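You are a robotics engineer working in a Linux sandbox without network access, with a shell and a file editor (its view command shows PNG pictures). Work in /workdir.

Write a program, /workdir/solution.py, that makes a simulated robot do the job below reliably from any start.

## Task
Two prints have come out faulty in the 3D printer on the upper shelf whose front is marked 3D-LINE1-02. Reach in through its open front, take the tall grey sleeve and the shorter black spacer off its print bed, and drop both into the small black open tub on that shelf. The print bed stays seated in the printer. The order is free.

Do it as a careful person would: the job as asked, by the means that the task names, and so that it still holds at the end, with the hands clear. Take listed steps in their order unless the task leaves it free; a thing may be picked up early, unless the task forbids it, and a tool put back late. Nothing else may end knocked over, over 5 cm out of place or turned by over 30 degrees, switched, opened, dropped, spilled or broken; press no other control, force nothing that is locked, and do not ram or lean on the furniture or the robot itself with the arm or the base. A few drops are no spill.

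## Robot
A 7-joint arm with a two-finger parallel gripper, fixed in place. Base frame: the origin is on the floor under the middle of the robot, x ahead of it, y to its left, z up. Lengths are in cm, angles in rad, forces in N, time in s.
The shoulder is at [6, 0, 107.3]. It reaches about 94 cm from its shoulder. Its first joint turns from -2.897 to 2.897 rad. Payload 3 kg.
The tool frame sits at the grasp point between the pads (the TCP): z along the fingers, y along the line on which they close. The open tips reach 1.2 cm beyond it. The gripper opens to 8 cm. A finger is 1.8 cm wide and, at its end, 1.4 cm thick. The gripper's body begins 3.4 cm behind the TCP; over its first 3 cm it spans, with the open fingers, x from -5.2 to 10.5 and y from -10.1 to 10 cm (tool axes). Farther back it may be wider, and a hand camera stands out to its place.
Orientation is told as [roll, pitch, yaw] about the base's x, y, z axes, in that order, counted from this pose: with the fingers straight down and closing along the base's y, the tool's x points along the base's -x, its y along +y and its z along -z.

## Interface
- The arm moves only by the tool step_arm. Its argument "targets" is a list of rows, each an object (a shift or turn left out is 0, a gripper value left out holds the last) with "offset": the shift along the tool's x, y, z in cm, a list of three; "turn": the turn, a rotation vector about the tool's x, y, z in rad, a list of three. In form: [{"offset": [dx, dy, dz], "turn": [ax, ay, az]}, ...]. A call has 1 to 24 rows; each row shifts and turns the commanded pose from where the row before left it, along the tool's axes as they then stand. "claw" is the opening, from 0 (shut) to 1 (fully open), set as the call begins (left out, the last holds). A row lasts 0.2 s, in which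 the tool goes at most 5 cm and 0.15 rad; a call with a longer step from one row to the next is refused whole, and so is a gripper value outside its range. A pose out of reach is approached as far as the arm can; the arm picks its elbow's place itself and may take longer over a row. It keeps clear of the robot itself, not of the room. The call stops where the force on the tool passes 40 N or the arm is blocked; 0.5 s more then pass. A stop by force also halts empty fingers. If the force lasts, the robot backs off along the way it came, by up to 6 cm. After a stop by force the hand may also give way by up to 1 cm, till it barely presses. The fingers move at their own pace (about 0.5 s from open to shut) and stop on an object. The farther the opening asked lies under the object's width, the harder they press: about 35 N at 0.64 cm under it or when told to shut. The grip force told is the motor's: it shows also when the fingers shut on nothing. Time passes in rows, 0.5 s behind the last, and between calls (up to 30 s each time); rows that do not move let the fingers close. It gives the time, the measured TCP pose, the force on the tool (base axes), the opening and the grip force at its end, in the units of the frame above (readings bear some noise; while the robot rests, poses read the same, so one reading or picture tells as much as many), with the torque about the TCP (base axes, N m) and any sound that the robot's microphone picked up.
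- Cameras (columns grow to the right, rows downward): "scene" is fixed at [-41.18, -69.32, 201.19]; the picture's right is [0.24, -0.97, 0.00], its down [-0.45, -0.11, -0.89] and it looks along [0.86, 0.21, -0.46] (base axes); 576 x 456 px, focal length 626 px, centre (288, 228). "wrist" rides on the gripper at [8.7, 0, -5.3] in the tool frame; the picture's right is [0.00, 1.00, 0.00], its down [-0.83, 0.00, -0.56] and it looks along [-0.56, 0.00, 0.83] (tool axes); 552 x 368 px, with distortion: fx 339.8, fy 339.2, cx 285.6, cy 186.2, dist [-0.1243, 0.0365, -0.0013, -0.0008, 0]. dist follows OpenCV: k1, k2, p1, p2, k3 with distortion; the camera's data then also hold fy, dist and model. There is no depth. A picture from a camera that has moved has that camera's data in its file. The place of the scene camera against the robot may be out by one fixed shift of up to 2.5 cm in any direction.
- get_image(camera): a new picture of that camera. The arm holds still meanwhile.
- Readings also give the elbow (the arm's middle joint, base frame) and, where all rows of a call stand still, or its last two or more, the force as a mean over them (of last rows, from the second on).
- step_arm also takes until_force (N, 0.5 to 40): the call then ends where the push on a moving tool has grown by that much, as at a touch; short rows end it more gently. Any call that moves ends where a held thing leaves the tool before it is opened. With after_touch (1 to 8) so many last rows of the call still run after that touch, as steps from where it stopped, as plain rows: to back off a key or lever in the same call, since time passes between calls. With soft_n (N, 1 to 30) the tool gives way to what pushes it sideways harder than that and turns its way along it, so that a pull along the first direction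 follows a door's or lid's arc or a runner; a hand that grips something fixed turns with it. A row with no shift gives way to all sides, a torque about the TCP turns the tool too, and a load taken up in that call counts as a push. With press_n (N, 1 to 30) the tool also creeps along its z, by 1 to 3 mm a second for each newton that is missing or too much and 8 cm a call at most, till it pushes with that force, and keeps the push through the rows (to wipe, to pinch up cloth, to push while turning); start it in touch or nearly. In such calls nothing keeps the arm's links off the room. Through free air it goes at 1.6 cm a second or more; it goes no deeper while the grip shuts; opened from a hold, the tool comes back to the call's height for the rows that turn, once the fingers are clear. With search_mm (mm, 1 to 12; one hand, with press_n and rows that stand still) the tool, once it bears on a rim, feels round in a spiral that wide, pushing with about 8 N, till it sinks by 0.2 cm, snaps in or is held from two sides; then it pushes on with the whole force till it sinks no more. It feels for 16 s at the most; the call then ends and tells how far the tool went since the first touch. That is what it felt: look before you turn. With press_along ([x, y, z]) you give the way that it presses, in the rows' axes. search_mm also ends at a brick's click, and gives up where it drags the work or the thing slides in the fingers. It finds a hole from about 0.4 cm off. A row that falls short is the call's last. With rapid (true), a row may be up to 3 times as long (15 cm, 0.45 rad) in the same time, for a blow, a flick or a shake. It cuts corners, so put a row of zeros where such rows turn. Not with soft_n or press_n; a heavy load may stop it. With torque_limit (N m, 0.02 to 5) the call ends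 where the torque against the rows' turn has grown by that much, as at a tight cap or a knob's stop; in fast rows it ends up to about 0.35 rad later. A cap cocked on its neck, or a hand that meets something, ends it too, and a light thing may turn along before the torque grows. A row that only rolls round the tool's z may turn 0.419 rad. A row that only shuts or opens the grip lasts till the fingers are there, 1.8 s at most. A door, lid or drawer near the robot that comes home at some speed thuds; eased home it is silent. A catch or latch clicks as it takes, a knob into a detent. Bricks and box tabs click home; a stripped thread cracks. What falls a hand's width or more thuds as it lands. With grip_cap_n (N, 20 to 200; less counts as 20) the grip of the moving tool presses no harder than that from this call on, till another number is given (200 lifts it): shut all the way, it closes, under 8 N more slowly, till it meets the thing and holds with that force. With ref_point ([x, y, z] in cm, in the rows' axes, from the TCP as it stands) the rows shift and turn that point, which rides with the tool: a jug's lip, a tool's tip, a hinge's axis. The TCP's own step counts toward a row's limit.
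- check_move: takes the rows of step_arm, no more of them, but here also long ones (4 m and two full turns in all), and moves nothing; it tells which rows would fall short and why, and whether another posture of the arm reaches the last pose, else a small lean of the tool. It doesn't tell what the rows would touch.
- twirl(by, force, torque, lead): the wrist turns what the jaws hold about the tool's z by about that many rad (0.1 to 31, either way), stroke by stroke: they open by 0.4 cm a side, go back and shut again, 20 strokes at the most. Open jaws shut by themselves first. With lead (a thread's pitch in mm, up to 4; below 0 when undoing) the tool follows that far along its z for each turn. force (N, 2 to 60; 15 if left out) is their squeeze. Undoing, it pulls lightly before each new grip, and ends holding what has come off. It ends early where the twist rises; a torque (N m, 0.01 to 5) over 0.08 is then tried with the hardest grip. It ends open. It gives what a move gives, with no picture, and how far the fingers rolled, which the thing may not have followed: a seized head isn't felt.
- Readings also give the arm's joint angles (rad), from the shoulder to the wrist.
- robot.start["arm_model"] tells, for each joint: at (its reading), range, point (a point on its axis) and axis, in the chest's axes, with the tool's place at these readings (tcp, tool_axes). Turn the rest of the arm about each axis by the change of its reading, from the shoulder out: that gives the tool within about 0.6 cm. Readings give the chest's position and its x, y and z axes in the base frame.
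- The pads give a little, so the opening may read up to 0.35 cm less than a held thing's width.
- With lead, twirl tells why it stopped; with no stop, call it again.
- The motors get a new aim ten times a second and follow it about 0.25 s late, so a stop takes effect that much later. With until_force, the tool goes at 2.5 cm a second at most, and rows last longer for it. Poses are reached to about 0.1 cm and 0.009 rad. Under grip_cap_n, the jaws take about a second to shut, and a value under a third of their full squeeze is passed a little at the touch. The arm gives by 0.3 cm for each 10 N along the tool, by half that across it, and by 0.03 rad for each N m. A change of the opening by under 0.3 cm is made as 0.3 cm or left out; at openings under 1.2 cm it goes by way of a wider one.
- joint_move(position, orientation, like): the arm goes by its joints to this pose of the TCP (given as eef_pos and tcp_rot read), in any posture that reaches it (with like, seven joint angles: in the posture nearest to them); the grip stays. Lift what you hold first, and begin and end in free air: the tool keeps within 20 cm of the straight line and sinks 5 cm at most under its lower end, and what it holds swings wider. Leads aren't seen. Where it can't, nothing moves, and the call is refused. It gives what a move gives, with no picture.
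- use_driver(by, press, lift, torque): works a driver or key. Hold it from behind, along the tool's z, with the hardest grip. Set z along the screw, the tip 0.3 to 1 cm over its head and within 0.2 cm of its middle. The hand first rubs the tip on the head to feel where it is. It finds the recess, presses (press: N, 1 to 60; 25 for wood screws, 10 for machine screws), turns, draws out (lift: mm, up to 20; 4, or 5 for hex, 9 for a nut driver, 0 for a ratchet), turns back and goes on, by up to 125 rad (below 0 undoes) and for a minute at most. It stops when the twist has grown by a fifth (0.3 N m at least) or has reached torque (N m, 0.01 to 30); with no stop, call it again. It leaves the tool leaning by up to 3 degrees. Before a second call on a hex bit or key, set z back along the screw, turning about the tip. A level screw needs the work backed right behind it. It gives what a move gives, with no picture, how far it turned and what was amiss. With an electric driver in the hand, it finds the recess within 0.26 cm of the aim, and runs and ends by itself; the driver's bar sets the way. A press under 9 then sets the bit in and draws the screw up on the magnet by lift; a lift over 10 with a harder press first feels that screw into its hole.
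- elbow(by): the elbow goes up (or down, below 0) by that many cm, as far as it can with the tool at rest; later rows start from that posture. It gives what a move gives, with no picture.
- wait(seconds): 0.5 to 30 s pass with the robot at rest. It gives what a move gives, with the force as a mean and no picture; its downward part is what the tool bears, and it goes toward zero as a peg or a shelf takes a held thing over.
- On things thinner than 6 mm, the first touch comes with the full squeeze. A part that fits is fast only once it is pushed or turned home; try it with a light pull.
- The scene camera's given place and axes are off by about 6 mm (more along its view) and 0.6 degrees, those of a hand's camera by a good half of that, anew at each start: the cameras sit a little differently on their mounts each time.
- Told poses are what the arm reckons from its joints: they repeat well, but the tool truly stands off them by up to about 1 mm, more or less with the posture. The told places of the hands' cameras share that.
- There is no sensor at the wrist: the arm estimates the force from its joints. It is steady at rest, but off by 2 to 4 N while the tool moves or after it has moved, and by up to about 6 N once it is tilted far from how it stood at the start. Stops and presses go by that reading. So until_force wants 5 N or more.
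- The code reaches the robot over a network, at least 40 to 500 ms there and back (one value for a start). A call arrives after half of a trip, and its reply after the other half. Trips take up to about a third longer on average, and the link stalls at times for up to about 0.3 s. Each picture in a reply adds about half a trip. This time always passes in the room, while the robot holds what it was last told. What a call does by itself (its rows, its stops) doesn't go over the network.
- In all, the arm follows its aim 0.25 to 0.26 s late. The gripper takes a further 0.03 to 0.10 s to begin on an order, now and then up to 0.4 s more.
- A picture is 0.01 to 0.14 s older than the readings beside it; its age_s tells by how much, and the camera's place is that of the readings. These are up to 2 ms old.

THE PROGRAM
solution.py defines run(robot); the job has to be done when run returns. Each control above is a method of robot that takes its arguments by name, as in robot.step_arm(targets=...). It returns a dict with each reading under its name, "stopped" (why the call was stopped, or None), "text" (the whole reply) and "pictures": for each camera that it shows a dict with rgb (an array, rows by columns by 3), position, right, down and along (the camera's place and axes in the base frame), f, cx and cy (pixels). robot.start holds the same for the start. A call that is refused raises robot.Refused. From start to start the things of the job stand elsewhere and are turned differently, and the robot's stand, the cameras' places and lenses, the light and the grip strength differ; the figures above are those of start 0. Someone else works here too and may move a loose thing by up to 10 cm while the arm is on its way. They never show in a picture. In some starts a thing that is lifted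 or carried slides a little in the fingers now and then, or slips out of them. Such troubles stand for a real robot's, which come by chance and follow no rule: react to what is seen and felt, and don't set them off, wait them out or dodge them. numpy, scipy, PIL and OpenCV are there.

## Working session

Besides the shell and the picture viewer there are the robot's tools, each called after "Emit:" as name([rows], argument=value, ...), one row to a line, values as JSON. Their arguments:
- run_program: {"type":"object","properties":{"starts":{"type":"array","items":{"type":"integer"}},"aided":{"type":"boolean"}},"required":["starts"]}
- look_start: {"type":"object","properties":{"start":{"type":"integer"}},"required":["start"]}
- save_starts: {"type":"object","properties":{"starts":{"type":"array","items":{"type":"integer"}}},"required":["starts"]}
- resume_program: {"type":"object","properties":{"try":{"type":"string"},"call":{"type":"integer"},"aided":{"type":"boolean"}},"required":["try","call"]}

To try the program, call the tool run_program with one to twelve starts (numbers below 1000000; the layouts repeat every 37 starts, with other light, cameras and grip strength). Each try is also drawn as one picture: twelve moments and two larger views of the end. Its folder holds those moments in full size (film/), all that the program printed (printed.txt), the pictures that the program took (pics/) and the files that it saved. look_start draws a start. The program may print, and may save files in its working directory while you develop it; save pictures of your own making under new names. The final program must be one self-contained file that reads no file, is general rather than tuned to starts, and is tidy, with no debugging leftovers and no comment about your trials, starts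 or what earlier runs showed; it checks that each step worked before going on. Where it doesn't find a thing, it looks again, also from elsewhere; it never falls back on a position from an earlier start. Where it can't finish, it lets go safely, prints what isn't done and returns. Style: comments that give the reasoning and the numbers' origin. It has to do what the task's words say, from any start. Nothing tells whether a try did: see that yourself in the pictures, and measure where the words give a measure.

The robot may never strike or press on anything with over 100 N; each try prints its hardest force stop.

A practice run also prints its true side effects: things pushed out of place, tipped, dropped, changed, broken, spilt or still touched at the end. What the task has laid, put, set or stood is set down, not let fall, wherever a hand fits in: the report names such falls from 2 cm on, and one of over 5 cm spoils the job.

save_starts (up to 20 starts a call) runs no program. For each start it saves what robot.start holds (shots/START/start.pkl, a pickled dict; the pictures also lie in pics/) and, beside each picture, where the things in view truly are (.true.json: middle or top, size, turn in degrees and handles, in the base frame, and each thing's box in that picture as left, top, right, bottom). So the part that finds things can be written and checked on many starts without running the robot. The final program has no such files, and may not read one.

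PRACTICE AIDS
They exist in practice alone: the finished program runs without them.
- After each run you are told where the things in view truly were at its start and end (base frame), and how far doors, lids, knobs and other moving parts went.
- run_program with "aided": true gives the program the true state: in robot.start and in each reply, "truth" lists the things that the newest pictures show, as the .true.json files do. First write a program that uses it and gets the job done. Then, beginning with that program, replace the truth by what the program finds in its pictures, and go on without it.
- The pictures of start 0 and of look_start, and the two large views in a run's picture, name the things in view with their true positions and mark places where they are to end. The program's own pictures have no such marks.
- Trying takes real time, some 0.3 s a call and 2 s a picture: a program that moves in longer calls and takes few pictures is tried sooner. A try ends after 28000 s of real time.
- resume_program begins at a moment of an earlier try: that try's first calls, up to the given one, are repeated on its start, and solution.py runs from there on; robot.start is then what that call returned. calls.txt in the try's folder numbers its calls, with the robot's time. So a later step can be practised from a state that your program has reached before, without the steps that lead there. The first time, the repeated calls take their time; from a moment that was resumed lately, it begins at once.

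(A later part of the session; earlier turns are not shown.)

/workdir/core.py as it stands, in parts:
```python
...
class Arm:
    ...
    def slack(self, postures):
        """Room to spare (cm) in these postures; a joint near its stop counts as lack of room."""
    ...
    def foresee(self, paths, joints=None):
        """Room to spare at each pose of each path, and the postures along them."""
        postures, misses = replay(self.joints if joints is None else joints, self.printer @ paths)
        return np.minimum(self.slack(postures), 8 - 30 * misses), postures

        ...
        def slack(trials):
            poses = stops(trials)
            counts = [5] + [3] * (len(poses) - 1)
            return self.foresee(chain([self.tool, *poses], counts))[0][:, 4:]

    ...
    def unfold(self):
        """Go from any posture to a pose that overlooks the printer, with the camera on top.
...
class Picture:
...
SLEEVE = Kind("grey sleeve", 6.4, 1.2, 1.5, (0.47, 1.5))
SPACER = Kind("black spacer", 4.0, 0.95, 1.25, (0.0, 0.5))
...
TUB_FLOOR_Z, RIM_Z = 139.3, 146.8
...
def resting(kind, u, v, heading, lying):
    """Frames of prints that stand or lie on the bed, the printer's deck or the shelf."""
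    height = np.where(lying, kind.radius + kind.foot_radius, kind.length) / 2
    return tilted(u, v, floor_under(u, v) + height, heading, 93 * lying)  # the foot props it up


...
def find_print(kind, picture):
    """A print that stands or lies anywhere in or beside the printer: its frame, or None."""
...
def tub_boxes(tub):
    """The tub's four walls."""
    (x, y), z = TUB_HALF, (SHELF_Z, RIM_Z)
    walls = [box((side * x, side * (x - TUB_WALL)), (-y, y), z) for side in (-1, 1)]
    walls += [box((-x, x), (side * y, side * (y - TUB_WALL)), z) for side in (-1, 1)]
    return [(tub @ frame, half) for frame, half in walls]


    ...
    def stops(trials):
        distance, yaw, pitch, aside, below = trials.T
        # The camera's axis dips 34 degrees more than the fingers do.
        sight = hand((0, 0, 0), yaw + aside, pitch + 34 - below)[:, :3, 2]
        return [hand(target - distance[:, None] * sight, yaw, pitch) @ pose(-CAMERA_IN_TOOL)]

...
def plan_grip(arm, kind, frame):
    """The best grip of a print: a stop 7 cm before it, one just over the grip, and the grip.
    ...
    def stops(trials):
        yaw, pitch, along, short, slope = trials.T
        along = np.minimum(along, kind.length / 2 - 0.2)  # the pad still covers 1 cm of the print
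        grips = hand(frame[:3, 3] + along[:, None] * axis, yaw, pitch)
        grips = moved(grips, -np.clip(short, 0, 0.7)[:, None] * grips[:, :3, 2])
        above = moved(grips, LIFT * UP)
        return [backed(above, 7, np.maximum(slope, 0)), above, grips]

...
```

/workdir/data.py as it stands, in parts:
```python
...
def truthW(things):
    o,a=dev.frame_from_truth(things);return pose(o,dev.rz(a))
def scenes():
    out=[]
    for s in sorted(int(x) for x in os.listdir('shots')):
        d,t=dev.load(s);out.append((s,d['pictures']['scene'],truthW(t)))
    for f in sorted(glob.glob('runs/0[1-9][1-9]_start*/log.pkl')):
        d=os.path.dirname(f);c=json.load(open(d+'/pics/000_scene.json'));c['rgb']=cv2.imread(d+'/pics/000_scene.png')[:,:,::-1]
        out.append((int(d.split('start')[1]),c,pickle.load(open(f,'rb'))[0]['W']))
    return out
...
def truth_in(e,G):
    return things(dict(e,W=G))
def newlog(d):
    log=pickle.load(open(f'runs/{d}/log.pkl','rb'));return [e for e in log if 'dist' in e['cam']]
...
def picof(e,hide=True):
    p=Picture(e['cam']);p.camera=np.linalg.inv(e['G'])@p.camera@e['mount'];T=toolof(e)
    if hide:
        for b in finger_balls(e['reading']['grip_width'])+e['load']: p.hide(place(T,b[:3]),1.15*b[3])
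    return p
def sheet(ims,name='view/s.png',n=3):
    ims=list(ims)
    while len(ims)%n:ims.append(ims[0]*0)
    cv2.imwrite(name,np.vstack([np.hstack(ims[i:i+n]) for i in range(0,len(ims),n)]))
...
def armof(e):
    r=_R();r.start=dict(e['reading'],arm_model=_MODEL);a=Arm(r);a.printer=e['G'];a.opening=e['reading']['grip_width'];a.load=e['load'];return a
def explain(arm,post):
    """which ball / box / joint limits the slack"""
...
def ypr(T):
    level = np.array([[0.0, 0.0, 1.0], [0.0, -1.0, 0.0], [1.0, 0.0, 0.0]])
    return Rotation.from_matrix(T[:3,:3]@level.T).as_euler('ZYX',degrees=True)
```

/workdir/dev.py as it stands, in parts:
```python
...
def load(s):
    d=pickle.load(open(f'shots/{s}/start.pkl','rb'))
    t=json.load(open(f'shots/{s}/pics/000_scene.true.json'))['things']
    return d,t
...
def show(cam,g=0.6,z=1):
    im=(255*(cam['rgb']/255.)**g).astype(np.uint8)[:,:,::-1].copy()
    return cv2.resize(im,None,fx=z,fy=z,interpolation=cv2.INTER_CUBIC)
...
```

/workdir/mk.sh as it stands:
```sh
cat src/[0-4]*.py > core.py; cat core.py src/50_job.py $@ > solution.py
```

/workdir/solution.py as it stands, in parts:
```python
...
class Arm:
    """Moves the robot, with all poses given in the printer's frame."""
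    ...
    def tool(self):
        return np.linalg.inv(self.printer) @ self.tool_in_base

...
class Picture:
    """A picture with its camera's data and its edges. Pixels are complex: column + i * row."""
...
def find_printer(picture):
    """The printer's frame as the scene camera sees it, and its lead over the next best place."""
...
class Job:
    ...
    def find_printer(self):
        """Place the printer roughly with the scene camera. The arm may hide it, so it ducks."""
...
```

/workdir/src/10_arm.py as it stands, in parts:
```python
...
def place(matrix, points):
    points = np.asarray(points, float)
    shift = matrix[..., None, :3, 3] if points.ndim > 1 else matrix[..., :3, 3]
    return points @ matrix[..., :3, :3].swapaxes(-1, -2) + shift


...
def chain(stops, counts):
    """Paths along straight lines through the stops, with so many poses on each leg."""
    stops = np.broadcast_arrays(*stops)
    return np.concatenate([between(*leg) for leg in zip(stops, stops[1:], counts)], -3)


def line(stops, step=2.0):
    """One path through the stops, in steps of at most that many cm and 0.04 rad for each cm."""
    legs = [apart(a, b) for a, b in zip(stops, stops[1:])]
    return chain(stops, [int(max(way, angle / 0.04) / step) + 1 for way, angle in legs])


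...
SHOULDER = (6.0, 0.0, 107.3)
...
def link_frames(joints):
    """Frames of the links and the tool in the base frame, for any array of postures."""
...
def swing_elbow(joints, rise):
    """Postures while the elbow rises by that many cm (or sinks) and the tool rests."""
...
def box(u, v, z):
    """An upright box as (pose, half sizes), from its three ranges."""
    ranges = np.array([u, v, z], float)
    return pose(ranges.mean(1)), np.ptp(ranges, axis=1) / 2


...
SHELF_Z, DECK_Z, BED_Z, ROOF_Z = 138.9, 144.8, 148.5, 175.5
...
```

```bash
cd /workdir && head -12 runs/004_start23/calls.txt | cut -c1-300; cat runs/004_start23/printed.txt | head -20; grep -n -B3 -A6 joint_move runs/004_start23/solution.py | head -50
sh mk.sh devlog.py; cat > t27.py <<'EOF'
from data import *
np.set_printoptions(suppress=True,precision=2,linewidth=200)
import pickle
for s,cam,W in scenes():
    if s%37==8:
        G,lead=find_printer(Picture(cam));print(s,(np.linalg.inv(W)@G)[:3,3],lead)
d,t=dev.load(8);print(d['eef_pos'],d['joint angles'],d['elbow'])
class R:start=d
a=Arm(R);a.printer=truthW(t);print(a.tool[:3,3],explain(a,a.joints))
EOF
sed -i "s#runs/0\[1-9\]\[1-9\]_start\*/log.pkl#runs/01[12]_start*/log.pkl#" data.py; OMP_NUM_THREADS=1 python t27.py
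```

```text
1 4.1 s joint_move
2 4.5 s get_image
3 5.0 s get_image
4 6.5 s joint_move
5 6.9 s get_image
6 7.4 s get_image
7 11.0 s joint_move
8 11.3 s get_image
9 11.8 s get_image
10 13.9 s joint_move
11 14.2 s get_image
12 14.7 s get_image
clock: 4.1 | eef_pos: [39.48, -3.57, 149.97] | tcp_rot: [1.54, 1.567, -1.599] | force: [-0.5, 1.4, 1.6] | torque: [-0.15, 0.11, -0.41] | grip_width: 8.0 | finger_force: 0.0 | joint angles: [-0.269, -0.824, -0.133, 2.023, -2.379, -0.534, -0.798] | elbow: [-11.29, 3.59, 134.79] | chest position: [-0.0, 0.0, 107.31] | chest axes: [[1.0, 0.0, 0.0], [0.0, 1.0, 0.0], [0.0, 0.0, 1.0]]
   like [0.422, -1.17, -0.36, 2.47, -1.046, 0.303, -2.458]
clock: 6.5 | eef_pos: [45.54, -3.6, 149.98] | tcp_rot: [0.985, 1.567, -2.155] | force: [-3.4, 1.8, -0.9] | torque: [-0.25, -0.39, -0.4] | grip_width: 8.0 | finger_force: 0.1 | joint angles: [-0.389, -0.679, -0.07, 2.002, -2.08, -0.515, -1.054] | elbow: [-6.59, 4.6, 137.09] | chest position: [0.01, 0.0, 107.31] | chest axes: [[1.0, 0.0, -0.0001], [0.0, 1.0, 0.0], [0.0001, 0.0, 1.0]]
   like [0.356, -0.945, -0.39, 2.377, -1.059, 0.131, -2.402]
refused it found no way there; nothing moved
clock: 11.0 | eef_pos: [45.49, -3.58, 164.97] | tcp_rot: [-0.864, 1.569, 2.279] | force: [-2.9, 0.0, 0.7] | torque: [-0.28, -0.13, -0.11] | grip_width: 8.0 | finger_force: 0.1 | joint angles: [0.941, -0.922, -0.447, 1.885, -1.173, 0.674, -2.494] | elbow: [-3.28, -18.8, 132.29] | chest position: [0.01, -0.01, 107.31] | chest axes: [[1.0, 0.0, 0.0], [0.0, 1.0, 0.0], [0.0, 0.0, 1.0]]
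   like [1.456, -1.128, -0.43, 1.864, -1.609, 1.083, -2.419]
clock: 13.9 | eef_pos: [45.46, 14.42, 155.05] | tcp_rot: [-1.388, 1.571, 1.318] | force: [-3.1, 1.8, -0.1] | torque: [-0.27, -0.29, -0.17] | grip_width: 8.0 | finger_force: 0.0 | joint angles: [0.972, -0.672, -0.117, 2.03, -1.588, 1.307, -1.785] | elbow: [-0.7, -11.5, 137.11] | chest position: [-0.0, 0.0, 107.31] | chest axes: [[1.0, 0.0001, 0.0], [-0.0001, 1.0, 0.0], [0.0, 0.0, 1.0]]
   like [1.048, -0.679, -0.156, 2.031, -1.622, 1.348, -1.788]
clock: 16.4 | eef_pos: [41.47, 31.43, 154.99] | tcp_rot: [-3.122, 1.484, 0.017] | force: [-2.1, 1.0, 0.3] | torque: [-0.24, -0.13, -0.36] | grip_width: 8.0 | finger_force: 0.0 | joint angles: [1.058, -0.557, -0.04, 1.981, -1.606, 1.016, -1.686] | elbow: [1.49, -8.62, 138.51] | chest position: [-0.0, 0.0, 107.31] | chest axes: [[1.0, 0.0001, 0.0], [-0.0001, 1.0, 0.0], [0.0, 0.0, 1.0]]
   like [1.057, -0.556, -0.041, 1.982, -1.606, 1.013, -1.687]
clock: 19.5 | eef_pos: [45.53, -3.66, 150.02] | tcp_rot: [0.885, 1.566, -2.257] | force: [-1.5, 2.4, 2.0] | torque: [-0.23, 0.09, -0.56] | grip_width: 8.0 | finger_force: 0.1 | joint angles: [0.627, -1.042, -0.489, 2.334, -1.36, 0.339, -2.241] | elbow: [-10.9, -17.0, 129.49] | chest position: [-0.0, 0.0, 107.31] | chest axes: [[1.0, -0.0001, 0.0], [0.0001, 1.0, 0.0], [0.0, 0.0, 1.0]]
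   like [0.961, -1.213, -0.541, 2.324, -1.596, 0.642, -2.187]
clock: 26.8 | eef_pos: [45.5, -21.56, 155.01] | tcp_rot: [0.623, 1.571, -2.077] | force: [-1.6, 3.3, 0.5] | torque: [0.01, 0.14, -0.69] | grip_width: 8.0 | finger_force: 0.0 | joint angles: [-0.663, -0.52, -0.154, 1.913, 1.436, 1.253, 1.751] | elbow: [-1.59, 4.29, 138.81] | chest position: [-0.0, 0.0, 107.31] | chest axes: [[1.0, 0.0, 0.0], [0.0, 1.0, 0.0], [0.0, 0.0, 1.0]]
   like [1.552, -1.678, -0.474, 1.926, -1.24, 1.051, -3.093]
clock: 34.2 | eef_pos: [45.53, -25.56, 154.99] | tcp_rot: [0.332, 1.567, 3.033] | force: [-2.7, 0.5, -0.4] | torque: [-0.39, -0.37, -0.04] | grip_width: 8.0 | finger_force: 0.0 | joint angles: [0.384, -0.855, -0.642, 2.056, -1.309, 0.339, -2.346] | elbow: [-10.2, -11.9, 132.99] | chest position: [-0.0, 0.0, 107.31] | chest axes: [[1.0, 0.0, 0.0], [0.0, 1.0, 0.0], [0.0, 0.0, 1.0]]
   like [1.39, -1.529, -0.502, 2.084, -2.051, 1.293, -2.453]
clock: 37.2 | eef_pos: [47.5, -35.62, 154.99] | tcp_rot: [-0.127, 1.567, 2.838] | force: [-2.4, 2.4, -1.1] | torque: [-0.34, -0.2, -0.39] | grip_width: 8.0 | finger_force: 0.1 | joint angles: [0.836, -1.054, -0.92, 1.861, -0.979, 0.38, -3.009] | elbow: [-5.9, -23.01, 127.21] | chest position: [-0.0, 0.0, 107.31] | chest axes: [[1.0, 0.0, 0.0], [0.0, 1.0, 0.0], [0.0, 0.0, 1.0]]
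   like [1.564, -1.678, -0.457, 1.831, -1.877, 1.167, -2.886]
clock: 40.9 | eef_pos: [47.49, -33.53, 165.02] | tcp_rot: [0.01, 1.224, 2.892] | force: [0.2, 2.5, 1.8] | torque: [-0.18, 0.01, -0.38] | grip_width: 8.0 | finger_force: 0.0 | joint angles: [1.724, -1.162, -0.36, 1.241, -1.817, 1.625, -2.96] | elbow: [12.8, -25.21, 127.0] | chest position: [0.01, 0.0, 107.31] | chest axes: [[1.0, 0.0, 0.0], [0.0, 1.0, 0.0], [0.0, 0.0, 1.0]]
3-def run(robot):
4-    log=[]
5-    for p,r,q in V:
6:        try: x=robot.joint_move(position=p,orientation=r,like=q)
7-        except robot.Refused as e: print('refused',e);continue
8-        print(x['text'].replace('\n',' | '));print('   like',q)
9-        if x['stopped']:break
10-        w=robot.get_image(camera='wrist');s=robot.get_image(camera='scene')
11-        log.append((w,s));pickle.dump(log,open('log.pkl','wb'))
12-    print(list(w.keys()))
8 [-1.48  0.58  0.  ] 0.938133827794649
1007 [-0.79 -1.52  0.  ] 0.9272358817732229
45 [-0.62  1.6   0.  ] 0.9886870115451594
[33.89, 2.4, 98.99] [0.012, -0.799, 0.086, 2.988, 0.077, 0.955, 0.03] [-10.91, 0.49, 135.2]
[-17.61  11.    98.99] [(-1.43, (2.0, 8.25, 7.0, 0.0), 'mast'), (np.float64(0.22), 'joint', 3), (0.67, (5.0, 8.8, 5.2, 0.0), 0)]
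```

View /workdir/runs/017_start45/film/00_0s.png

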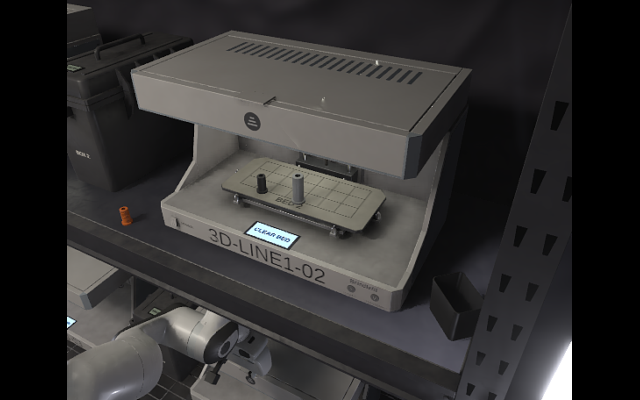

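```bash
cd /workdir && cat > t22.py <<'EOF'
from data import *
np.set_printoptions(suppress=True,precision=2,linewidth=200)
for d,i,kind,pos in (('017_start37',6,SLEEVE,None),('016_start73',12,SPACER,None),('017_start37',6,SPACER,(2,10)),('017_start40',6,SPACER,(3,7))):
    log=newlog(d)
    e=log[i];p=picof(e);f=find_print(kind,p) if pos is None else resting(kind,*pos,0,0);print(d,f[:3,3])
    a=armof(e);a.things=tub_boxes(e['tub'])+[(f,np.array([.4,.4,kind.length/2-.3]))];q0=a.joints
    for rise in (0,2,4,8,-4,-8):
        sw=swing_elbow(q0,rise);a.reading['joint angles']=sw[-1];a.opening=8
        g=plan_grip(a,kind,f);print(rise,sw[-1],link_frames(sw[-1])[3,:3,3],'swing slack %.1f'%a.slack(sw).min(),'least %.2f'%g.least,g.opening,g.stops[-1][:3,3],ypr(g.stops[-1]))
        a.opening=g.opening
        sl,post=a.foresee(chain([a.tool,*g.stops],[5,3,3])[None]);k=4+sl[0,4:].argmin();print('      ',post[0,k],explain(a,post[0,k]))
EOF
OMP_NUM_THREADS=1 python t22.py
```

```text
017_start37 [ -4.44  -1.42 151.7 ]
0 [-0.76 -0.27 -0.23  1.49 -2.75 -0.44 -0.43] [  4.14  -0.85 139.9 ] swing slack 1.8 least -0.92 6.0 [ -4.44  -1.42 153.12] [-4.5  -4.21  0.  ]
       [-0.67  0.3  -0.59  0.9  -2.21 -0.45 -0.68] [(-0.92, (7.0, -3.2, 0.0, -5.4), 13), (-0.57, (7.0, -3.2, 0.0, -5.4), 12), (1.23, (7.0, 0.0, -7.2, -7.9), 13)]
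2 [-0.76 -0.27 -0.23  1.49 -2.75 -0.44 -0.43] [  4.14  -0.85 139.9 ] swing slack 1.8 least -0.92 6.0 [ -4.44  -1.42 153.12] [-4.5  -4.21  0.  ]
       [-0.67  0.3  -0.59  0.9  -2.21 -0.45 -0.68] [(-0.92, (7.0, -3.2, 0.0, -5.4), 13), (-0.57, (7.0, -3.2, 0.0, -5.4), 12), (1.23, (7.0, 0.0, -7.2, -7.9), 13)]
4 [-0.76 -0.27 -0.23  1.49 -2.75 -0.44 -0.43] [  4.14  -0.85 139.9 ] swing slack 1.8 least -0.92 6.0 [ -4.44  -1.42 153.12] [-4.5  -4.21  0.  ]
       [-0.67  0.3  -0.59  0.9  -2.21 -0.45 -0.68] [(-0.92, (7.0, -3.2, 0.0, -5.4), 13), (-0.57, (7.0, -3.2, 0.0, -5.4), 12), (1.23, (7.0, 0.0, -7.2, -7.9), 13)]
8 [-0.76 -0.27 -0.23  1.49 -2.75 -0.44 -0.43] [  4.14  -0.85 139.9 ] swing slack 1.8 least -0.92 6.0 [ -4.44  -1.42 153.12] [-4.5  -4.21  0.  ]
       [-0.67  0.3  -0.59  0.9  -2.21 -0.45 -0.68] [(-0.92, (7.0, -3.2, 0.0, -5.4), 13), (-0.57, (7.0, -3.2, 0.0, -5.4), 12), (1.23, (7.0, 0.0, -7.2, -7.9), 13)]
-4 [-0.76 -0.27 -0.23  1.49 -2.75 -0.44 -0.43] [  4.14  -0.85 139.9 ] swing slack 1.8 least -0.92 6.0 [ -4.44  -1.42 153.12] [-4.5  -4.21  0.  ]
       [-0.67  0.3  -0.59  0.9  -2.21 -0.45 -0.68] [(-0.92, (7.0, -3.2, 0.0, -5.4), 13), (-0.57, (7.0, -3.2, 0.0, -5.4), 12), (1.23, (7.0, 0.0, -7.2, -7.9), 13)]
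-8 [-0.76 -0.27 -0.23  1.49 -2.75 -0.44 -0.43] [  4.14  -0.85 139.9 ] swing slack 1.8 least -0.92 6.0 [ -4.44  -1.42 153.12] [-4.5  -4.21  0.  ]
       [-0.67  0.3  -0.59  0.9  -2.21 -0.45 -0.68] [(-0.92, (7.0, -3.2, 0.0, -5.4), 13), (-0.57, (7.0, -3.2, 0.0, -5.4), 12), (1.23, (7.0, 0.0, -7.2, -7.9), 13)]
016_start73 [ -2.27  14.82 150.5 ]
0 [ 0.36 -0.92 -0.13  2.13 -0.46  0.67 -2.8 ] [-12.6   -8.09 132.89] swing slack 3.3 least 0.09 5.5 [ -2.37  14.73 151.78] [40.71 23.9   0.  ]
       [ 1.23 -0.53 -0.72  1.79 -0.05  0.63 -3.46] [(0.09, (7.0, -3.2, 0.0, -5.4), 12), (0.59, (7.0, -3.2, 0.0, -5.4), 13), (0.74, (7.0, 8.9, 0.0, -6.0), 18)]
2 [ 0.3  -0.92 -0.11  2.14 -0.39  0.65 -2.84] [-12.95  -6.85 133.  ] swing slack 3.3 least 0.09 5.5 [ -2.37  14.73 151.78] [40.71 23.9   0.  ]
       [ 1.17 -0.5  -0.68  1.79  0.02  0.63 -3.51] [(0.09, (7.0, -3.2, 0.0, -5.4), 12), (0.59, (7.0, -3.2, 0.0, -5.4), 13), (0.74, (7.0, 8.9, 0.0, -6.0), 18)]
4 [ 0.3  -0.92 -0.11  2.14 -0.39  0.65 -2.84] [-12.95  -6.85 133.  ] swing slack 3.3 least 0.09 5.5 [ -2.37  14.73 151.78] [40.71 23.9   0.  ]
       [ 1.17 -0.5  -0.68  1.79  0.02  0.63 -3.51] [(0.09, (7.0, -3.2, 0.0, -5.4), 12), (0.59, (7.0, -3.2, 0.0, -5.4), 13), (0.74, (7.0, 8.9, 0.0, -6.0), 18)]
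8 [ 0.3  -0.92 -0.11  2.14 -0.39  0.65 -2.84] [-12.95  -6.85 133.  ] swing slack 3.3 least 0.09 5.5 [ -2.37  14.73 151.78] [40.71 23.9   0.  ]
       [ 1.17 -0.5  -0.68  1.79  0.02  0.63 -3.51] [(0.09, (7.0, -3.2, 0.0, -5.4), 12), (0.59, (7.0, -3.2, 0.0, -5.4), 13), (0.74, (7.0, 8.9, 0.0, -6.0), 18)]
-4 [ 1.19 -1.09 -0.33  2.05 -1.23  1.15 -2.39] [ -0.66 -23.59 128.89] swing slack 3.3 least 0.04 5.5 [ -2.27  14.82 150.83] [16.25 33.54 -0.  ]
       [ 1.64 -0.64 -0.81  1.64 -0.93  1.05 -2.63] [(0.04, (7.0, 8.9, 0.0, -6.0), 18), (0.13, (5.0, 8.8, 1.5, 0.0), 16), (0.91, (7.0, -3.2, 0.0, -5.4), 12)]
-8 [ 1.7  -1.24 -0.3   2.04 -1.59  1.58 -2.33] [ 12.08 -26.83 124.9 ] swing slack 3.3 least 0.04 5.5 [ -2.29  14.82 150.78] [-7.65 34.16 -0.  ]
       [ 2.   -0.73 -0.77  1.58 -1.45  1.58 -2.17] [(0.04, (7.0, 8.9, 0.0, -6.0), 18), (1.09, (3.0, 0.0, 0.0, 7.2), 0), (1.62, (7.0, 0.0, 3.45, 0.3), 12)]
017_start37 [  2.   10.  150.5]
0 [-0.76 -0.27 -0.23  1.49 -2.75 -0.44 -0.43] [  4.14  -0.85 139.9 ] swing slack 1.8 least -4.14 5.5 [  2.    10.   152.09] [  1.02 -12.2    0.  ]
       [-0.7   0.44 -0.21  0.72 -2.62 -0.22 -0.39] [(-4.14, (7.0, 0.0, 0.0, -12.8), 13), (-3.13, (7.0, -3.2, 0.0, -5.4), 12), (-3.04, (7.0, 0.0, 0.0, -12.8), 12)]
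2 [-0.76 -0.27 -0.23  1.49 -2.75 -0.44 -0.43] [  4.14  -0.85 139.9 ] swing slack 1.8 least -4.14 5.5 [  2.    10.   152.09] [  1.02 -12.2    0.  ]
       [-0.7   0.44 -0.21  0.72 -2.62 -0.22 -0.39] [(-4.14, (7.0, 0.0, 0.0, -12.8), 13), (-3.13, (7.0, -3.2, 0.0, -5.4), 12), (-3.04, (7.0, 0.0, 0.0, -12.8), 12)]
4 [-0.76 -0.27 -0.23  1.49 -2.75 -0.44 -0.43] [  4.14  -0.85 139.9 ] swing slack 1.8 least -4.14 5.5 [  2.    10.   152.09] [  1.02 -12.2    0.  ]
       [-0.7   0.44 -0.21  0.72 -2.62 -0.22 -0.39] [(-4.14, (7.0, 0.0, 0.0, -12.8), 13), (-3.13, (7.0, -3.2, 0.0, -5.4), 12), (-3.04, (7.0, 0.0, 0.0, -12.8), 12)]
8 [-0.76 -0.27 -0.23  1.49 -2.75 -0.44 -0.43] [  4.14  -0.85 139.9 ] swing slack 1.8 least -4.14 5.5 [  2.    10.   152.09] [  1.02 -12.2    0.  ]
       [-0.7   0.44 -0.21  0.72 -2.62 -0.22 -0.39] [(-4.14, (7.0, 0.0, 0.0, -12.8), 13), (-3.13, (7.0, -3.2, 0.0, -5.4), 12), (-3.04, (7.0, 0.0, 0.0, -12.8), 12)]
-4 [-0.76 -0.27 -0.23  1.49 -2.75 -0.44 -0.43] [  4.14  -0.85 139.9 ] swing slack 1.8 least -4.14 5.5 [  2.    10.   152.09] [  1.02 -12.2    0.  ]
       [-0.7   0.44 -0.21  0.72 -2.62 -0.22 -0.39] [(-4.14, (7.0, 0.0, 0.0, -12.8), 13), (-3.13, (7.0, -3.2, 0.0, -5.4), 12), (-3.04, (7.0, 0.0, 0.0, -12.8), 12)]
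-8 [-0.76 -0.27 -0.23  1.49 -2.75 -0.44 -0.43] [  4.14  -0.85 139.9 ] swing slack 1.8 least -4.14 5.5 [  2.    10.   152.09] [  1.02 -12.2    0.  ]
       [-0.7   0.44 -0.21  0.72 -2.62 -0.22 -0.39] [(-4.14, (7.0, 0.0, 0.0, -12.8), 13), (-3.13, (7.0, -3.2, 0.0, -5.4), 12), (-3.04, (7.0, 0.0, 0.0, -12.8), 12)]
017_start40 [  3.    7.  150.5]
0 [ 2.13 -0.6  -0.87  1.65 -1.11  0.72 -2.51] [ 18.51  -8.06 136.37] swing slack 3.2 least -11.69 5.5 [  3.     7.   147.24] [28.66  4.97  0.  ]
       [ 3.29 -1.02 -1.5   0.97 -0.97  0.45 -3.29] [(np.float64(-11.69), 'joint', 0), (-7.6, (5.0, 0.0, 0.0, 1.5), 10), (-5.96, (5.0, 4.4, 1.0, 1.0), 10)]
2 [ 1.84 -0.45 -0.76  1.68 -0.81  0.57 -2.63] [ 13.7   -6.6  138.35] swing slack 3.2 least -1.34 5.5 [  2.34   6.97 150.9 ] [ 2.93 18.8   0.  ]
       [ 1.29  0.67 -0.92  0.69  0.73  0.71 -3.31] [(-1.34, (7.0, -3.2, 0.0, -5.4), 12), (-1.18, (5.0, 0.0, 0.0, 1.5), 10), (-1.05, (4.0, 0.0, 3.5, 0.0), 10)]
4 [ 1.39 -0.34 -0.47  1.71 -0.45  0.46 -2.84] [  9.01  -4.1  139.56] swing slack 3.2 least -1.52 5.5 [  2.41   6.96 151.75] [ 3.47 16.05 -0.  ]
       [ 1.15  0.59 -0.53  0.72  0.4   0.6  -3.24] [(-1.52, (4.0, 0.0, 3.5, 0.0), 10), (-1.49, (5.0, 0.0, 0.0, 1.5), 10), (-0.97, (4.0, 0.0, 8.3, 0.0), 10)]
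8 [ 1.39 -0.34 -0.47  1.71 -0.45  0.46 -2.84] [  9.01  -4.1  139.56] swing slack 3.2 least -1.52 5.5 [  2.41   6.96 151.75] [ 3.47 16.05 -0.  ]
       [ 1.15  0.59 -0.53  0.72  0.4   0.6  -3.24] [(-1.52, (4.0, 0.0, 3.5, 0.0), 10), (-1.49, (5.0, 0.0, 0.0, 1.5), 10), (-0.97, (4.0, 0.0, 8.3, 0.0), 10)]
-4 [ 2.45 -0.84 -0.86  1.63 -1.46  0.98 -2.43] [ 25.36  -7.94 132.37] swing slack 3.2 least -11.95 5.5 [  3.     7.   148.09] [-0.7  -7.13  0.  ]
       [ 3.3  -0.92 -1.62  0.97 -2.19  0.46 -2.03] [(np.float64(-11.95), 'joint', 0), (-11.14, (4.0, 0.0, 8.3, 0.0), 0), (-7.88, (4.0, 0.0, 9.0, -6.0), 0)]
-8 [ 2.68 -1.04 -0.77  1.63 -1.72  1.22 -2.43] [ 30.29  -5.69 128.38] swing slack 3.2 least -11.44 5.5 [  3.    7.  147.5] [-11.88 -25.19   0.  ]
       [ 3.28 -1.06 -1.44  1.11 -3.02  0.72 -1.58] [(np.float64(-11.44), 'joint', 0), (-10.03, (4.0, 0.0, 3.5, 0.0), 0), (-8.52, (4.0, 0.0, 8.3, 0.0), 0)]
```

```bash
cd /workdir && cat > t28.py <<'EOF'
from data import *
np.set_printoptions(suppress=True,precision=1,linewidth=200)
for d in sorted(os.listdir('runs')):
    if d[:3]<'011' or not os.path.exists(f'runs/{d}/log.pkl'):continue
    log=pickle.load(open(f'runs/{d}/log.pkl','rb'))
    if not log: continue
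    s=int(d.split('start')[1]);W=truthW(dev.load(s%37)[1]);last=None
    for e in log:
        if not e['truth']:continue
        K=truth_in(e,W)
        if 'spacer' in K:
            p=K['spacer'][0]
            if abs(p[2]-150.5)<.06 and np.linalg.norm(p[:2]-(-5,7.6))>2: print(d,s%37,p,'shoulder',place(np.linalg.inv(W),SHOULDER)[:2],e['tag']);break
print()
for s in range(37):
    t=dev.load(s)[1];W=truthW(t);K=truth_in({'truth':t},W);sh=place(np.linalg.inv(W),SHOULDER)[:2];print(s,sh,'%.1f'%np.linalg.norm(sh-(-5,7.6)),K.get('tub'))
EOF
OMP_NUM_THREADS=1 python t28.py | sed 's/array//g;s/np.float64//g' | cut -c1-110
```

```text
011_start39 2 [ -2.2  12.6 150.5] shoulder [-67.2  -7.1] ready
012_start53 16 [  1.7   5.5 150.5] shoulder [-62.2  17.8] half
012_start58 21 [ -0.2  12.1 150.5] shoulder [-52.2 -10.7] ready
012_start59 22 [  4.2   4.5 150.5] shoulder [-47.3  14.4] ready
016_start64 27 [  4.1   6.6 150.5] shoulder [-60.5   3.6] pick<clear_bed
016_start65 28 [ -5.3  -0.5 150.5] shoulder [-62.2  17.8] pick<clear_bed
016_start70 33 [ -4.3  14.2 150.5] shoulder [-50.5  13.6] pick<clear_bed
016_start73 36 [ -2.3  14.8 150.5] shoulder [-55.5  -1.4] pick<clear_bed
016_start75 1 [ -0.    6.3 150.5] shoulder [-62.3  -2.2] pick<clear_bed
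017_start46 9 [  1.7   6.8 150.5] shoulder [-72.2   7.8] pick<_run

0 [-72.2   7.8] 67.2 (([ -7.7, -39.5, 142.8]), (89.0))
1 [-62.3  -2.2] 58.1 (([ -7.8, -37.3, 142.8]), (-27.0))
2 [-67.2  -7.1] 63.9 (([ -8.5, -38.7, 142.8]), (5.0))
3 [-77.3  -0.6] 72.7 (([-16.4, -35.8, 142.8]), (54.0))
4 [-45.5  18.6] 42.0 (([-16. , -38.9, 142.8]), (-30.0))
5 [-55.5 -11.4] 54.0 (([ -7.5, -38.9, 142.8]), (68.0))
6 [-60.5   3.6] 55.6 (([ -9.5, -36.5, 142.8]), (72.0))
7 [-62.2  17.8] 58.1 (([-14.3, -38.4, 142.8]), (69.0))
8 [-45.5   8.6] 40.5 (([-12.7, -38.5, 142.8]), (-46.0))
9 [-72.2   7.8] 67.2 (([-12.7, -36.6, 142.8]), (87.0))
10 [-57.3  -5.6] 53.9 (([-12.7, -38. , 142.8]), (-6.0))
11 [-62.2   9.3] 57.2 (([-13.6, -39.4, 142.8]), (-72.0))
12 [-65.5 -11.4] 63.4 (([-10.6, -35.9, 142.8]), (-50.0))
13 [-77.2  -5.6] 73.4 (([ -9.4, -35.6, 142.8]), (-76.0))
14 [-70.5   3.6] 65.6 (([ -9.1, -37.8, 142.8]), (31.0))
15 [-55.5  -1.4] 51.3 (([ -8.8, -37.6, 142.8]), (47.0))
16 [-62.2  17.8] 58.1 (([-11.8, -37.8, 142.8]), (-33.0))
17 [-67.3  -5.6] 63.7 (([-12.3, -37.9, 142.8]), (-31.0))
18 [-47.2  -5.6] 44.2 (([-14.8, -36.9, 142.8]), (-4.0))
19 [-45.5 -21.4] 49.8 (([ -9.7, -36.3, 142.8]), (-64.0))
20 [-65.5   3.6] 60.6 (([-15.4, -37.5, 142.8]), (-10.0))
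21 [-52.2 -10.7] 50.6 (([-12.6, -38. , 142.8]), (-26.0))
22 [-47.3  14.4] 42.8 (([ -6.8, -38.7, 142.8]), (-85.0))
23 [-75.5   3.6] 70.6 (([-11.8, -35.4, 142.8]), (-2.0))
24 [-65.5   8.6] 60.5 (([-11.5, -36.3, 142.8]), (52.0))
25 [-70.5   3.6] 65.6 (([-15.3, -38.4, 142.8]), (11.0))
26 [-67.2  -7.1] 63.9 (([ -8.3, -36.8, 142.8]), (88.0))
27 [-60.5   3.6] 55.6 (([-12.7, -38.8, 142.8]), (32.0))
28 [-62.2  17.8] 58.1 (([-13.5, -39.5, 142.8]), (-74.0))
29 [-72.2  -0.7] 67.8 (([-15.2, -36.5, 142.8]), (-48.0))
30 [-55.5   8.6] 50.5 (([-12.5, -38.1, 142.8]), (3.0))
31 [-45.5  18.6] 42.0 (([-16.4, -38.8, 142.8]), (-50.0))
32 [-67.2 -17.2] 67.0 (([ -9.7, -39.1, 142.8]), (16.0))
33 [-50.5  13.6] 45.9 (([-12.5, -36.6, 142.8]), (25.0))
34 [-70.5   3.6] 65.6 (([-10.7, -38.6, 142.8]), (37.0))
35 [-62.2  17.8] 58.1 (([-14.3, -38.9, 142.8]), (88.0))
36 [-55.5  -1.4] 51.3 (([ -8.9, -38.1, 142.8]), (-72.0))
```

```bash
cd /workdir && cat > t29.py <<'EOF'
from data import *
from multiprocessing import Pool
def f(x):
    s,cam,W=x;return s,(find_printer(Picture(cam))[0],W)
if __name__=='__main__':
    pickle.dump(dict(Pool(2).map(f,scenes())),open('est.pkl','wb'))
EOF
time OMP_NUM_THREADS=1 python t29.py
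cat > t30.py <<'EOF'
from data import *
import sys,time
from multiprocessing import Pool
np.set_printoptions(suppress=True,precision=2,linewidth=200)
E=pickle.load(open('est.pkl','rb'))
def f(s):
    d,t=dev.load(s if os.path.exists(f'shots/{s}') else s%37);G,W=E[s]
    class R:start=d
    a=Arm(R);a.printer=G;a.things=[box((-24, 6), (-44, -30), (SHELF_Z, RIM_Z))];got=[]
    a.follow=lambda way,step=2,guard=None:got.append(way)
    t0=time.time()
    try:a.unfold()
    except Trouble as e: return print(s,s%37,'FAIL',flush=True)
    way=line([a.tool,*got[0]],3.0);sl,post=a.foresee(way[None]);a.printer=W;tr=a.slack(post)[0];k=tr.argmin()
    print(s,s%37,'est %.1f true %.1f at %d/%d'%(sl.min(),tr.min(),k,len(tr)),explain(a,post[0,k])[0],post[0,-1],'%.0fs'%(time.time()-t0),flush=True)
if __name__=='__main__':
    Pool(2).map(f,[int(x) for x in sys.argv[1:]] or sorted(E,key=lambda s:(s%37,s)),1)
EOF
OMP_NUM_THREADS=1 python t30.py > p.txt; grep -c . p.txt; awk '$3=="FAIL" || $6<1.5' p.txt | sed 's/np.float64//'
```

```text
Still running in the background as job /tmp/bash_jobs.1000/54f0176d34a8 (pid 4727).
real	5m28.680s
user	9m23.625s
sys	0m58.987s
```

```bash
cd /workdir && cat /tmp/bash_jobs.1000/54f0176d34a8/stdout | cut -c1-170; awk '$2==8' p.txt; cat > t24.py <<'EOF'
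from data import *
import sys
np.set_printoptions(suppress=True,precision=1,linewidth=200)
ims=[]
for d in sorted(x for x in os.listdir('runs') if x[:3]=='017' and x[-2:] not in('37','45')):
    log=newlog(d);K={}
    for e in log[-6:]: K.update(truth_in(e,e['G']))
    print(d,{k:(v[0],v[1]) for k,v in K.items() if k!='tub'})
    ims.append(dev.show(log[-5]['cam'],.7))
sheet(ims[:9])
EOF
OMP_NUM_THREADS=1 python t24.py
```

```text
101
0 0 est 1.9 true 1.4 at 0/47 (1.42, (7.0, -1.4, -9.2, -7.7), 0) [-0.18 -0.34 -0.16  1.44 -0.98  1.34 -2.24] 8s
4 4 est -0.9 true -0.9 at 0/47 (-0.86, (3.0, 0.0, 0.0, 7.2), 'mast') [ 0.12 -1.16 -0.32  1.98 -0.12  1.06 -3.35] 7s
41 4 est -1.6 true -1.6 at 0/63 (-1.6, (3.0, 0.0, 0.0, 7.2), 'mast') [ 0.12 -1.11 -0.34  1.9  -0.14  1.12 -3.36] 7s
1003 4 est -1.6 true -1.6 at 0/49 (-1.65, (3.0, 0.0, 0.0, 7.2), 'mast') [ 0.15 -1.27 -0.36  2.06 -0.16  1.01 -3.37] 9s
6 6 est -0.3 true -0.3 at 0/60 (-0.35, (2.0, 8.25, 7.0, 0.0), 'mast') [ 0.59 -1.03 -0.12  1.88 -0.65  1.26 -2.72] 9s
43 6 est -0.1 true -0.1 at 0/54 (-0.09, (2.0, 8.25, 7.0, 0.0), 'mast') [ 0.47 -0.85  0.06  1.98 -0.96  1.18 -2.22] 9s
1005 6 est -0.5 true -0.5 at 0/55 (-0.49, (2.0, 8.25, 7.0, 0.0), 'mast') [ 0.72 -0.95 -0.28  1.84 -0.65  1.12 -2.82] 9s
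7 7 est -0.2 true -0.2 at 0/54 (-0.18, (2.0, 8.25, 7.0, 0.0), 'mast') [ 0.28 -0.77 -0.22  1.7  -1.31  1.7  -2.2 ] 9s
44 7 est -0.1 true -0.1 at 0/57 (-0.1, (2.0, 8.25, 7.0, 0.0), 'mast') [ 0.37 -1.08 -0.43  1.79 -1.25  1.34 -2.6 ] 9s
1006 7 est -0.2 true -0.2 at 0/47 (-0.21, (2.0, 8.25, 7.0, 0.0), 'mast') [ 0.18 -1.05 -0.37  1.78 -1.05  1.32 -2.67] 9s
8 8 est -9.9 true -9.9 at 8/119 (-9.86, (7.0, 0.0, 0.0, -12.8), 0) [ 1.11 -1.62 -0.16  1.94 -0.69  1.44 -3.07] 9s
45 8 est -9.7 true -9.7 at 8/135 (-9.71, (7.0, 0.0, 0.0, -12.8), 0) [ 0.91 -1.58 -0.14  2.24 -0.9   1.16 -2.73] 8s
1007 8 est -9.8 true -9.8 at 8/123 (-9.76, (7.0, 0.0, 0.0, -12.8), 0) [ 1.02 -1.52 -0.2   1.8  -0.61  1.52 -3.15] 8s
10 10 est -0.4 true 0.4 at 0/47 (0.39, (7.0, -1.2, 9.2, -6.0), 0) [ 1.29 -0.96 -0.03  2.08 -0.73  0.89 -2.5 ] 9s
47 10 est 0.8 true 0.1 at 0/48 (0.11, (7.0, -1.2, 9.2, -6.0), 0) [ 1.26 -0.86 -0.02  1.98 -0.67  0.94 -2.53] 8s
1009 10 est 0.7 true 0.3 at 0/48 (0.27, (7.0, -1.2, 9.2, -6.0), 0) [ 1.12 -0.93  0.04  2.14 -0.79  0.78 -2.37] 9s
12 12 est -0.0 true -0.0 at 0/48 (-0.04, (2.0, 8.25, 7.0, 0.0), 'mast') [ 0.68 -0.85  0.08  1.95 -0.86  1.14 -2.3 ] 8s
49 12 est -0.1 true -0.1 at 0/48 (-0.06, (2.0, 8.25, 7.0, 0.0), 'mast') [ 0.68 -0.78  0.02  1.95 -0.91  1.05 -2.27] 9s
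1011 12 est -0.0 true -0.0 at 0/48 (-0.02, (2.0, 8.25, 7.0, 0.0), 'mast') [ 0.69 -0.72  0.02  1.87 -0.89  1.09 -2.28] 8s
13 13 est 2.5 true 0.8 at 0/48 (0.83, (7.0, -1.2, 9.2, -6.0), 0) [ 0.73 -0.2   0.39  1.39 -0.79  1.07 -2.27] 9s
50 13 est 2.7 true 0.7 at 0/48 (0.72, (7.0, -1.2, 9.2, -6.0), 0) [ 0.78 -0.48  0.2   1.84 -0.76  0.6  -2.28] 9s
1012 13 est 2.3 true 1.1 at 0/48 (1.09, (7.0, -1.2, 9.2, -6.0), 0) [ 0.82 -0.48  0.22  1.8  -0.8   0.72 -2.24] 8s
14 14 est 1.2 true 0.1 at 0/45 (0.06, (7.0, -3.2, 0.0, -5.4), 0) [ 0.28 -0.48  0.16  1.71 -1.    1.17 -2.1 ] 9s
51 14 est 0.4 true -0.0 at 0/41 (-0.0, (7.0, -3.2, 0.0, -5.4), 0) [ 0.35 -0.37  0.08  1.48 -0.88  1.3  -2.24] 9s
1013 14 est 1.1 true 0.3 at 0/44 (0.34, (7.0, -3.2, 0.0, -5.4), 0) [ 0.34 -0.49 -0.03  1.69 -0.91  1.06 -2.26] 9s
15 15 est -0.6 true -0.6 at 0/46 (-0.6, (2.0, 4.0, 3.0, -3.0), 'mast') [ 0.32 -1.01 -0.12  1.91 -0.17  1.1  -3.11] 9s
52 15 est -0.6 true -0.6 at 0/47 (-0.59, (2.0, 4.0, 3.0, -3.0), 'mast') [ 0.48 -0.98 -0.24  1.87 -0.16  1.1  -3.23] 9s
1014 15 est -0.7 true -0.7 at 0/44 (-0.74, (2.0, 4.0, 3.0, -3.0), 'mast') [ 0.43 -1.02 -0.21  2.02 -0.09  0.89 -3.25] 9s
16 16 est -0.3 true -0.3 at 0/57 (-0.28, (2.0, 8.25, 7.0, 0.0), 'mast') [ 0.33 -1.09 -0.2   1.87 -1.28  1.58 -2.41] 9s
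53 16 est -0.4 true -0.4 at 0/53 (-0.44, (2.0, 8.25, 7.0, 0.0), 'mast') [ 0.13 -0.81 -0.3   1.72 -1.21  1.49 -2.33] 8s
1015 16 est -0.1 true -0.1 at 0/59 (-0.07, (2.0, 8.25, 7.0, 0.0), 'mast') [ 0.3  -1.15 -0.28  1.77 -1.15  1.52 -2.66] 9s
17 17 est -1.1 true 1.3 at 0/54 (1.25, (7.0, -1.2, 9.2, -6.0), 0) [ 0.8  -0.81  0.21  2.1  -0.75  0.63 -2.27] 7s
18 18 est -0.7 true -0.7 at 0/54 (-0.65, (2.0, 8.25, 7.0, 0.0), 'mast') [ 1.83 -1.13 -0.16  1.87 -0.6   1.3  -2.85] 9s
55 18 est -0.3 true -0.3 at 0/55 (-0.3, (2.0, 8.25, 7.0, 0.0), 'mast') [ 1.68 -1.2  -0.03  1.86 -0.57  1.44 -2.79] 8s
1017 18 est -0.5 true -0.5 at 0/48 (-0.52, (2.0, 8.25, 7.0, 0.0), 'mast') [ 1.32 -1.13 -0.02  1.9  -0.38  1.29 -2.87] 8s
19 19 est 2.2 true 1.2 at 69/70 (1.17, (3.0, 0.0, 0.0, 7.2), 6) [ 1.1  -0.82  0.08  1.77 -0.87  1.47 -2.33] 9s
56 19 est 0.9 true 1.3 at 80/81 (1.29, (4.0, 0.0, 8.5, -10.0), 'mast') [ 0.92 -0.85  0.18  1.87 -0.83  1.35 -2.28] 8s
20 20 est 1.3 true 1.3 at 0/49 (1.3, (2.0, 8.25, 7.0, 0.0), 'mast') [ 0.58 -0.66  0.05  1.7  -0.91  1.41 -2.26] 9s
57 20 est 1.2 true 1.2 at 0/46 (1.19, (2.0, 8.25, 7.0, 0.0), 'mast') [ 0.42 -0.92  0.05  2.11 -1.05  1.02 -2.14] 9s
1019 20 est 1.2 true 1.2 at 0/47 (1.22, (2.0, 8.25, 7.0, 0.0), 'mast') [ 0.51 -0.78  0.05  1.87 -0.93  1.25 -2.25] 9s
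21 21 est -0.0 true -0.0 at 0/47 (-0.02, (2.0, 8.25, 7.0, 0.0), 'mast') [ 1.27 -1.12 -0.09  2.1  -0.28  0.9  -2.99] 9s
58 21 est -0.4 true -0.4 at 0/52 (-0.39, (2.0, 8.25, 7.0, 0.0), 'mast') [ 1.56 -1.06 -0.08  1.9  -0.44  1.21 -2.86] 9s
1020 21 est -0.2 true -0.2 at 0/51 (-0.23, (2.0, 8.25, 7.0, 0.0), 'mast') [ 1.43 -1.03 -0.14  1.99 -0.34  0.99 -2.96] 9s
25 25 est -1.9 true 0.3 at 0/51 (0.3, (7.0, -3.2, 0.0, -5.4), 0) [ 0.47 -0.66 -0.18  1.83 -0.79  0.9  -2.48] 9s
1024 25 est 1.8 true 0.5 at 0/42 (0.53, (7.0, -3.2, 0.0, -5.4), 0) [ 0.24 -0.44  0.15  1.71 -1.06  1.13 -2.05] 9s
27 27 est -1.4 true -0.5 at 0/61 (-0.5, (2.0, 8.25, 7.0, 0.0), 'mast') [ 0.44 -0.96 -0.07  1.99 -0.68  1.04 -2.59] 9s
1026 27 est 0.2 true 0.2 at 0/54 (0.24, (2.0, 8.25, 7.0, 0.0), 'mast') [ 0.44 -0.82 -0.04  1.88 -0.77  1.12 -2.46] 9s
28 28 est -0.3 true -0.3 at 0/62 (-0.34, (2.0, 8.25, 7.0, 0.0), 'mast') [ 0.27 -0.77 -0.28  1.69 -1.32  1.64 -2.23] 8s
1027 28 est -0.4 true -0.4 at 0/59 (-0.4, (2.0, 8.25, 7.0, 0.0), 'mast') [ 0.53 -1.17 -0.42  1.65 -1.08  1.42 -2.89] 9s
30 30 est -1.1 true 1.2 at 0/54 (1.19, (7.0, -3.2, 0.0, -5.4), 0) [ 0.82 -0.86  0.03  1.89 -1.2   1.65 -2.12] 9s
1029 30 est 4.2 true 1.4 at 0/33 (1.4, (7.0, -3.2, 0.0, -5.4), 0) [ 0.95 -0.89  0.03  2.05 -1.39  1.66 -1.97] 9s
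31 31 est -1.5 true -1.5 at 0/56 (-1.48, (3.0, 0.0, 0.0, 7.2), 'mast') [ 0.14 -1.19 -0.29  1.98 -0.19  1.09 -3.28] 8s
1030 31 est -1.6 true -1.6 at 0/48 (-1.6, (3.0, 0.0, 0.0, 7.2), 'mast') [ 0.14 -1.38 -0.34  2.1  -0.15  1.04 -3.38] 9s
1031 32 est 1.8 true 1.2 at 0/34 (1.2, (7.0, -1.4, -9.2, -7.7), 0) [ 0.13 -0.36  0.12  1.59 -1.23  1.57 -1.93] 9s
33 33 est -0.4 true -0.4 at 0/51 (-0.41, (3.0, 0.0, 0.0, 7.2), 'mast') [ 0.25 -1.23 -0.32  1.96 -0.12  1.14 -3.38] 8s
1032 33 est -0.3 true -0.3 at 0/55 (-0.34, (3.0, 0.0, 0.0, 7.2), 'mast') [ 0.21 -1.03 -0.31  1.83 -0.07  1.17 -3.37] 8s
34 34 est -0.4 true 0.4 at 0/48 (0.4, (7.0, -3.2, 0.0, -5.4), 0) [ 0.3  -0.41  0.16  1.58 -0.98  1.3  -2.12] 9s
1033 34 est 1.7 true 0.8 at 0/41 (0.76, (7.0, -3.2, 0.0, -5.4), 0) [ 0.32 -0.41  0.07  1.6  -0.99  1.23 -2.14] 9s
35 35 est -0.4 true -0.4 at 0/57 (-0.39, (2.0, 8.25, 7.0, 0.0), 'mast') [ 0.27 -1.07 -0.34  1.76 -1.14  1.44 -2.63] 9s
1034 35 est -0.8 true -0.8 at 0/58 (-0.79, (2.0, 8.25, 7.0, 0.0), 'mast') [ 0.24 -1.2  -0.27  1.76 -0.99  1.48 -2.8 ] 9s
36 36 est -1.0 true -1.0 at 0/52 (-1.02, (2.0, 4.0, 3.0, -3.0), 'mast') [ 0.36 -1.09 -0.2   2.   -0.1   1.01 -3.24] 8s
1035 36 est -0.5 true -0.5 at 0/50 (-0.52, (2.0, 4.0, 3.0, -3.0), 'mast') [ 0.31 -1.03 -0.15  1.9  -0.17  1.13 -3.14] 9s
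8 8 est -9.9 true -9.9 at 8/119 (-9.86, (7.0, 0.0, 0.0, -12.8), 0) [ 1.11 -1.62 -0.16  1.94 -0.69  1.44 -3.07] 9s
45 8 est -9.7 true -9.7 at 8/135 (-9.71, (7.0, 0.0, 0.0, -12.8), 0) [ 0.91 -1.58 -0.14  2.24 -0.9   1.16 -2.73] 8s
1007 8 est -9.8 true -9.8 at 8/123 (-9.76, (7.0, 0.0, 0.0, -12.8), 0) [ 1.02 -1.52 -0.2   1.8  -0.61  1.52 -3.15] 8s
017_start38 {'sleeve': (array([-14.5, -10.8, 147.9]), 0), 'spacer': (array([ -3.4, -21.1, 145.8]), 95)}
017_start39 {'sleeve': (array([-12.9, -16.4, 147.9]), 0), 'spacer': (array([ -4.3, -22.2, 145.8]), 95)}
017_start40 {'sleeve': (array([-20.2, -28.4, 140.3]), 93), 'spacer': (array([-46.3,   1.7,   2. ]), 180)}
017_start41 {'sleeve': (array([-44.6, -17.6,   1.4]), 93), 'spacer': (array([-13.3, -19.3, 145.8]), 95)}
017_start42 {'sleeve': (array([-14.1, -24.9, 147.9]), 0), 'spacer': (array([-18.4, -12.9, 140. ]), 95)}
017_start43 {'sleeve': (array([-15.9, -19.5, 147.9]), 0), 'spacer': (array([-50.3, -29.7,   1.1]), 95)}
017_start44 {'sleeve': (array([-24. , -19.3, 140.2]), 93), 'spacer': (array([-12.9, -10.9, 146.7]), 0)}
017_start46 {'sleeve': (array([-18.5, -15.6, 140.3]), 93), 'spacer': (array([  2.3,   6.8, 150.5]), 0)}
017_start47 {'sleeve': (array([ -7.5, -11.3, 151.7]), 0), 'spacer': (array([-22. , -20.4, 140.9]), 0)}
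017_start48 {'sleeve': (array([-24.7, -17. , 140.2]), 93), 'spacer': (array([-13.7, -25.8, 145.8]), 95)}
```

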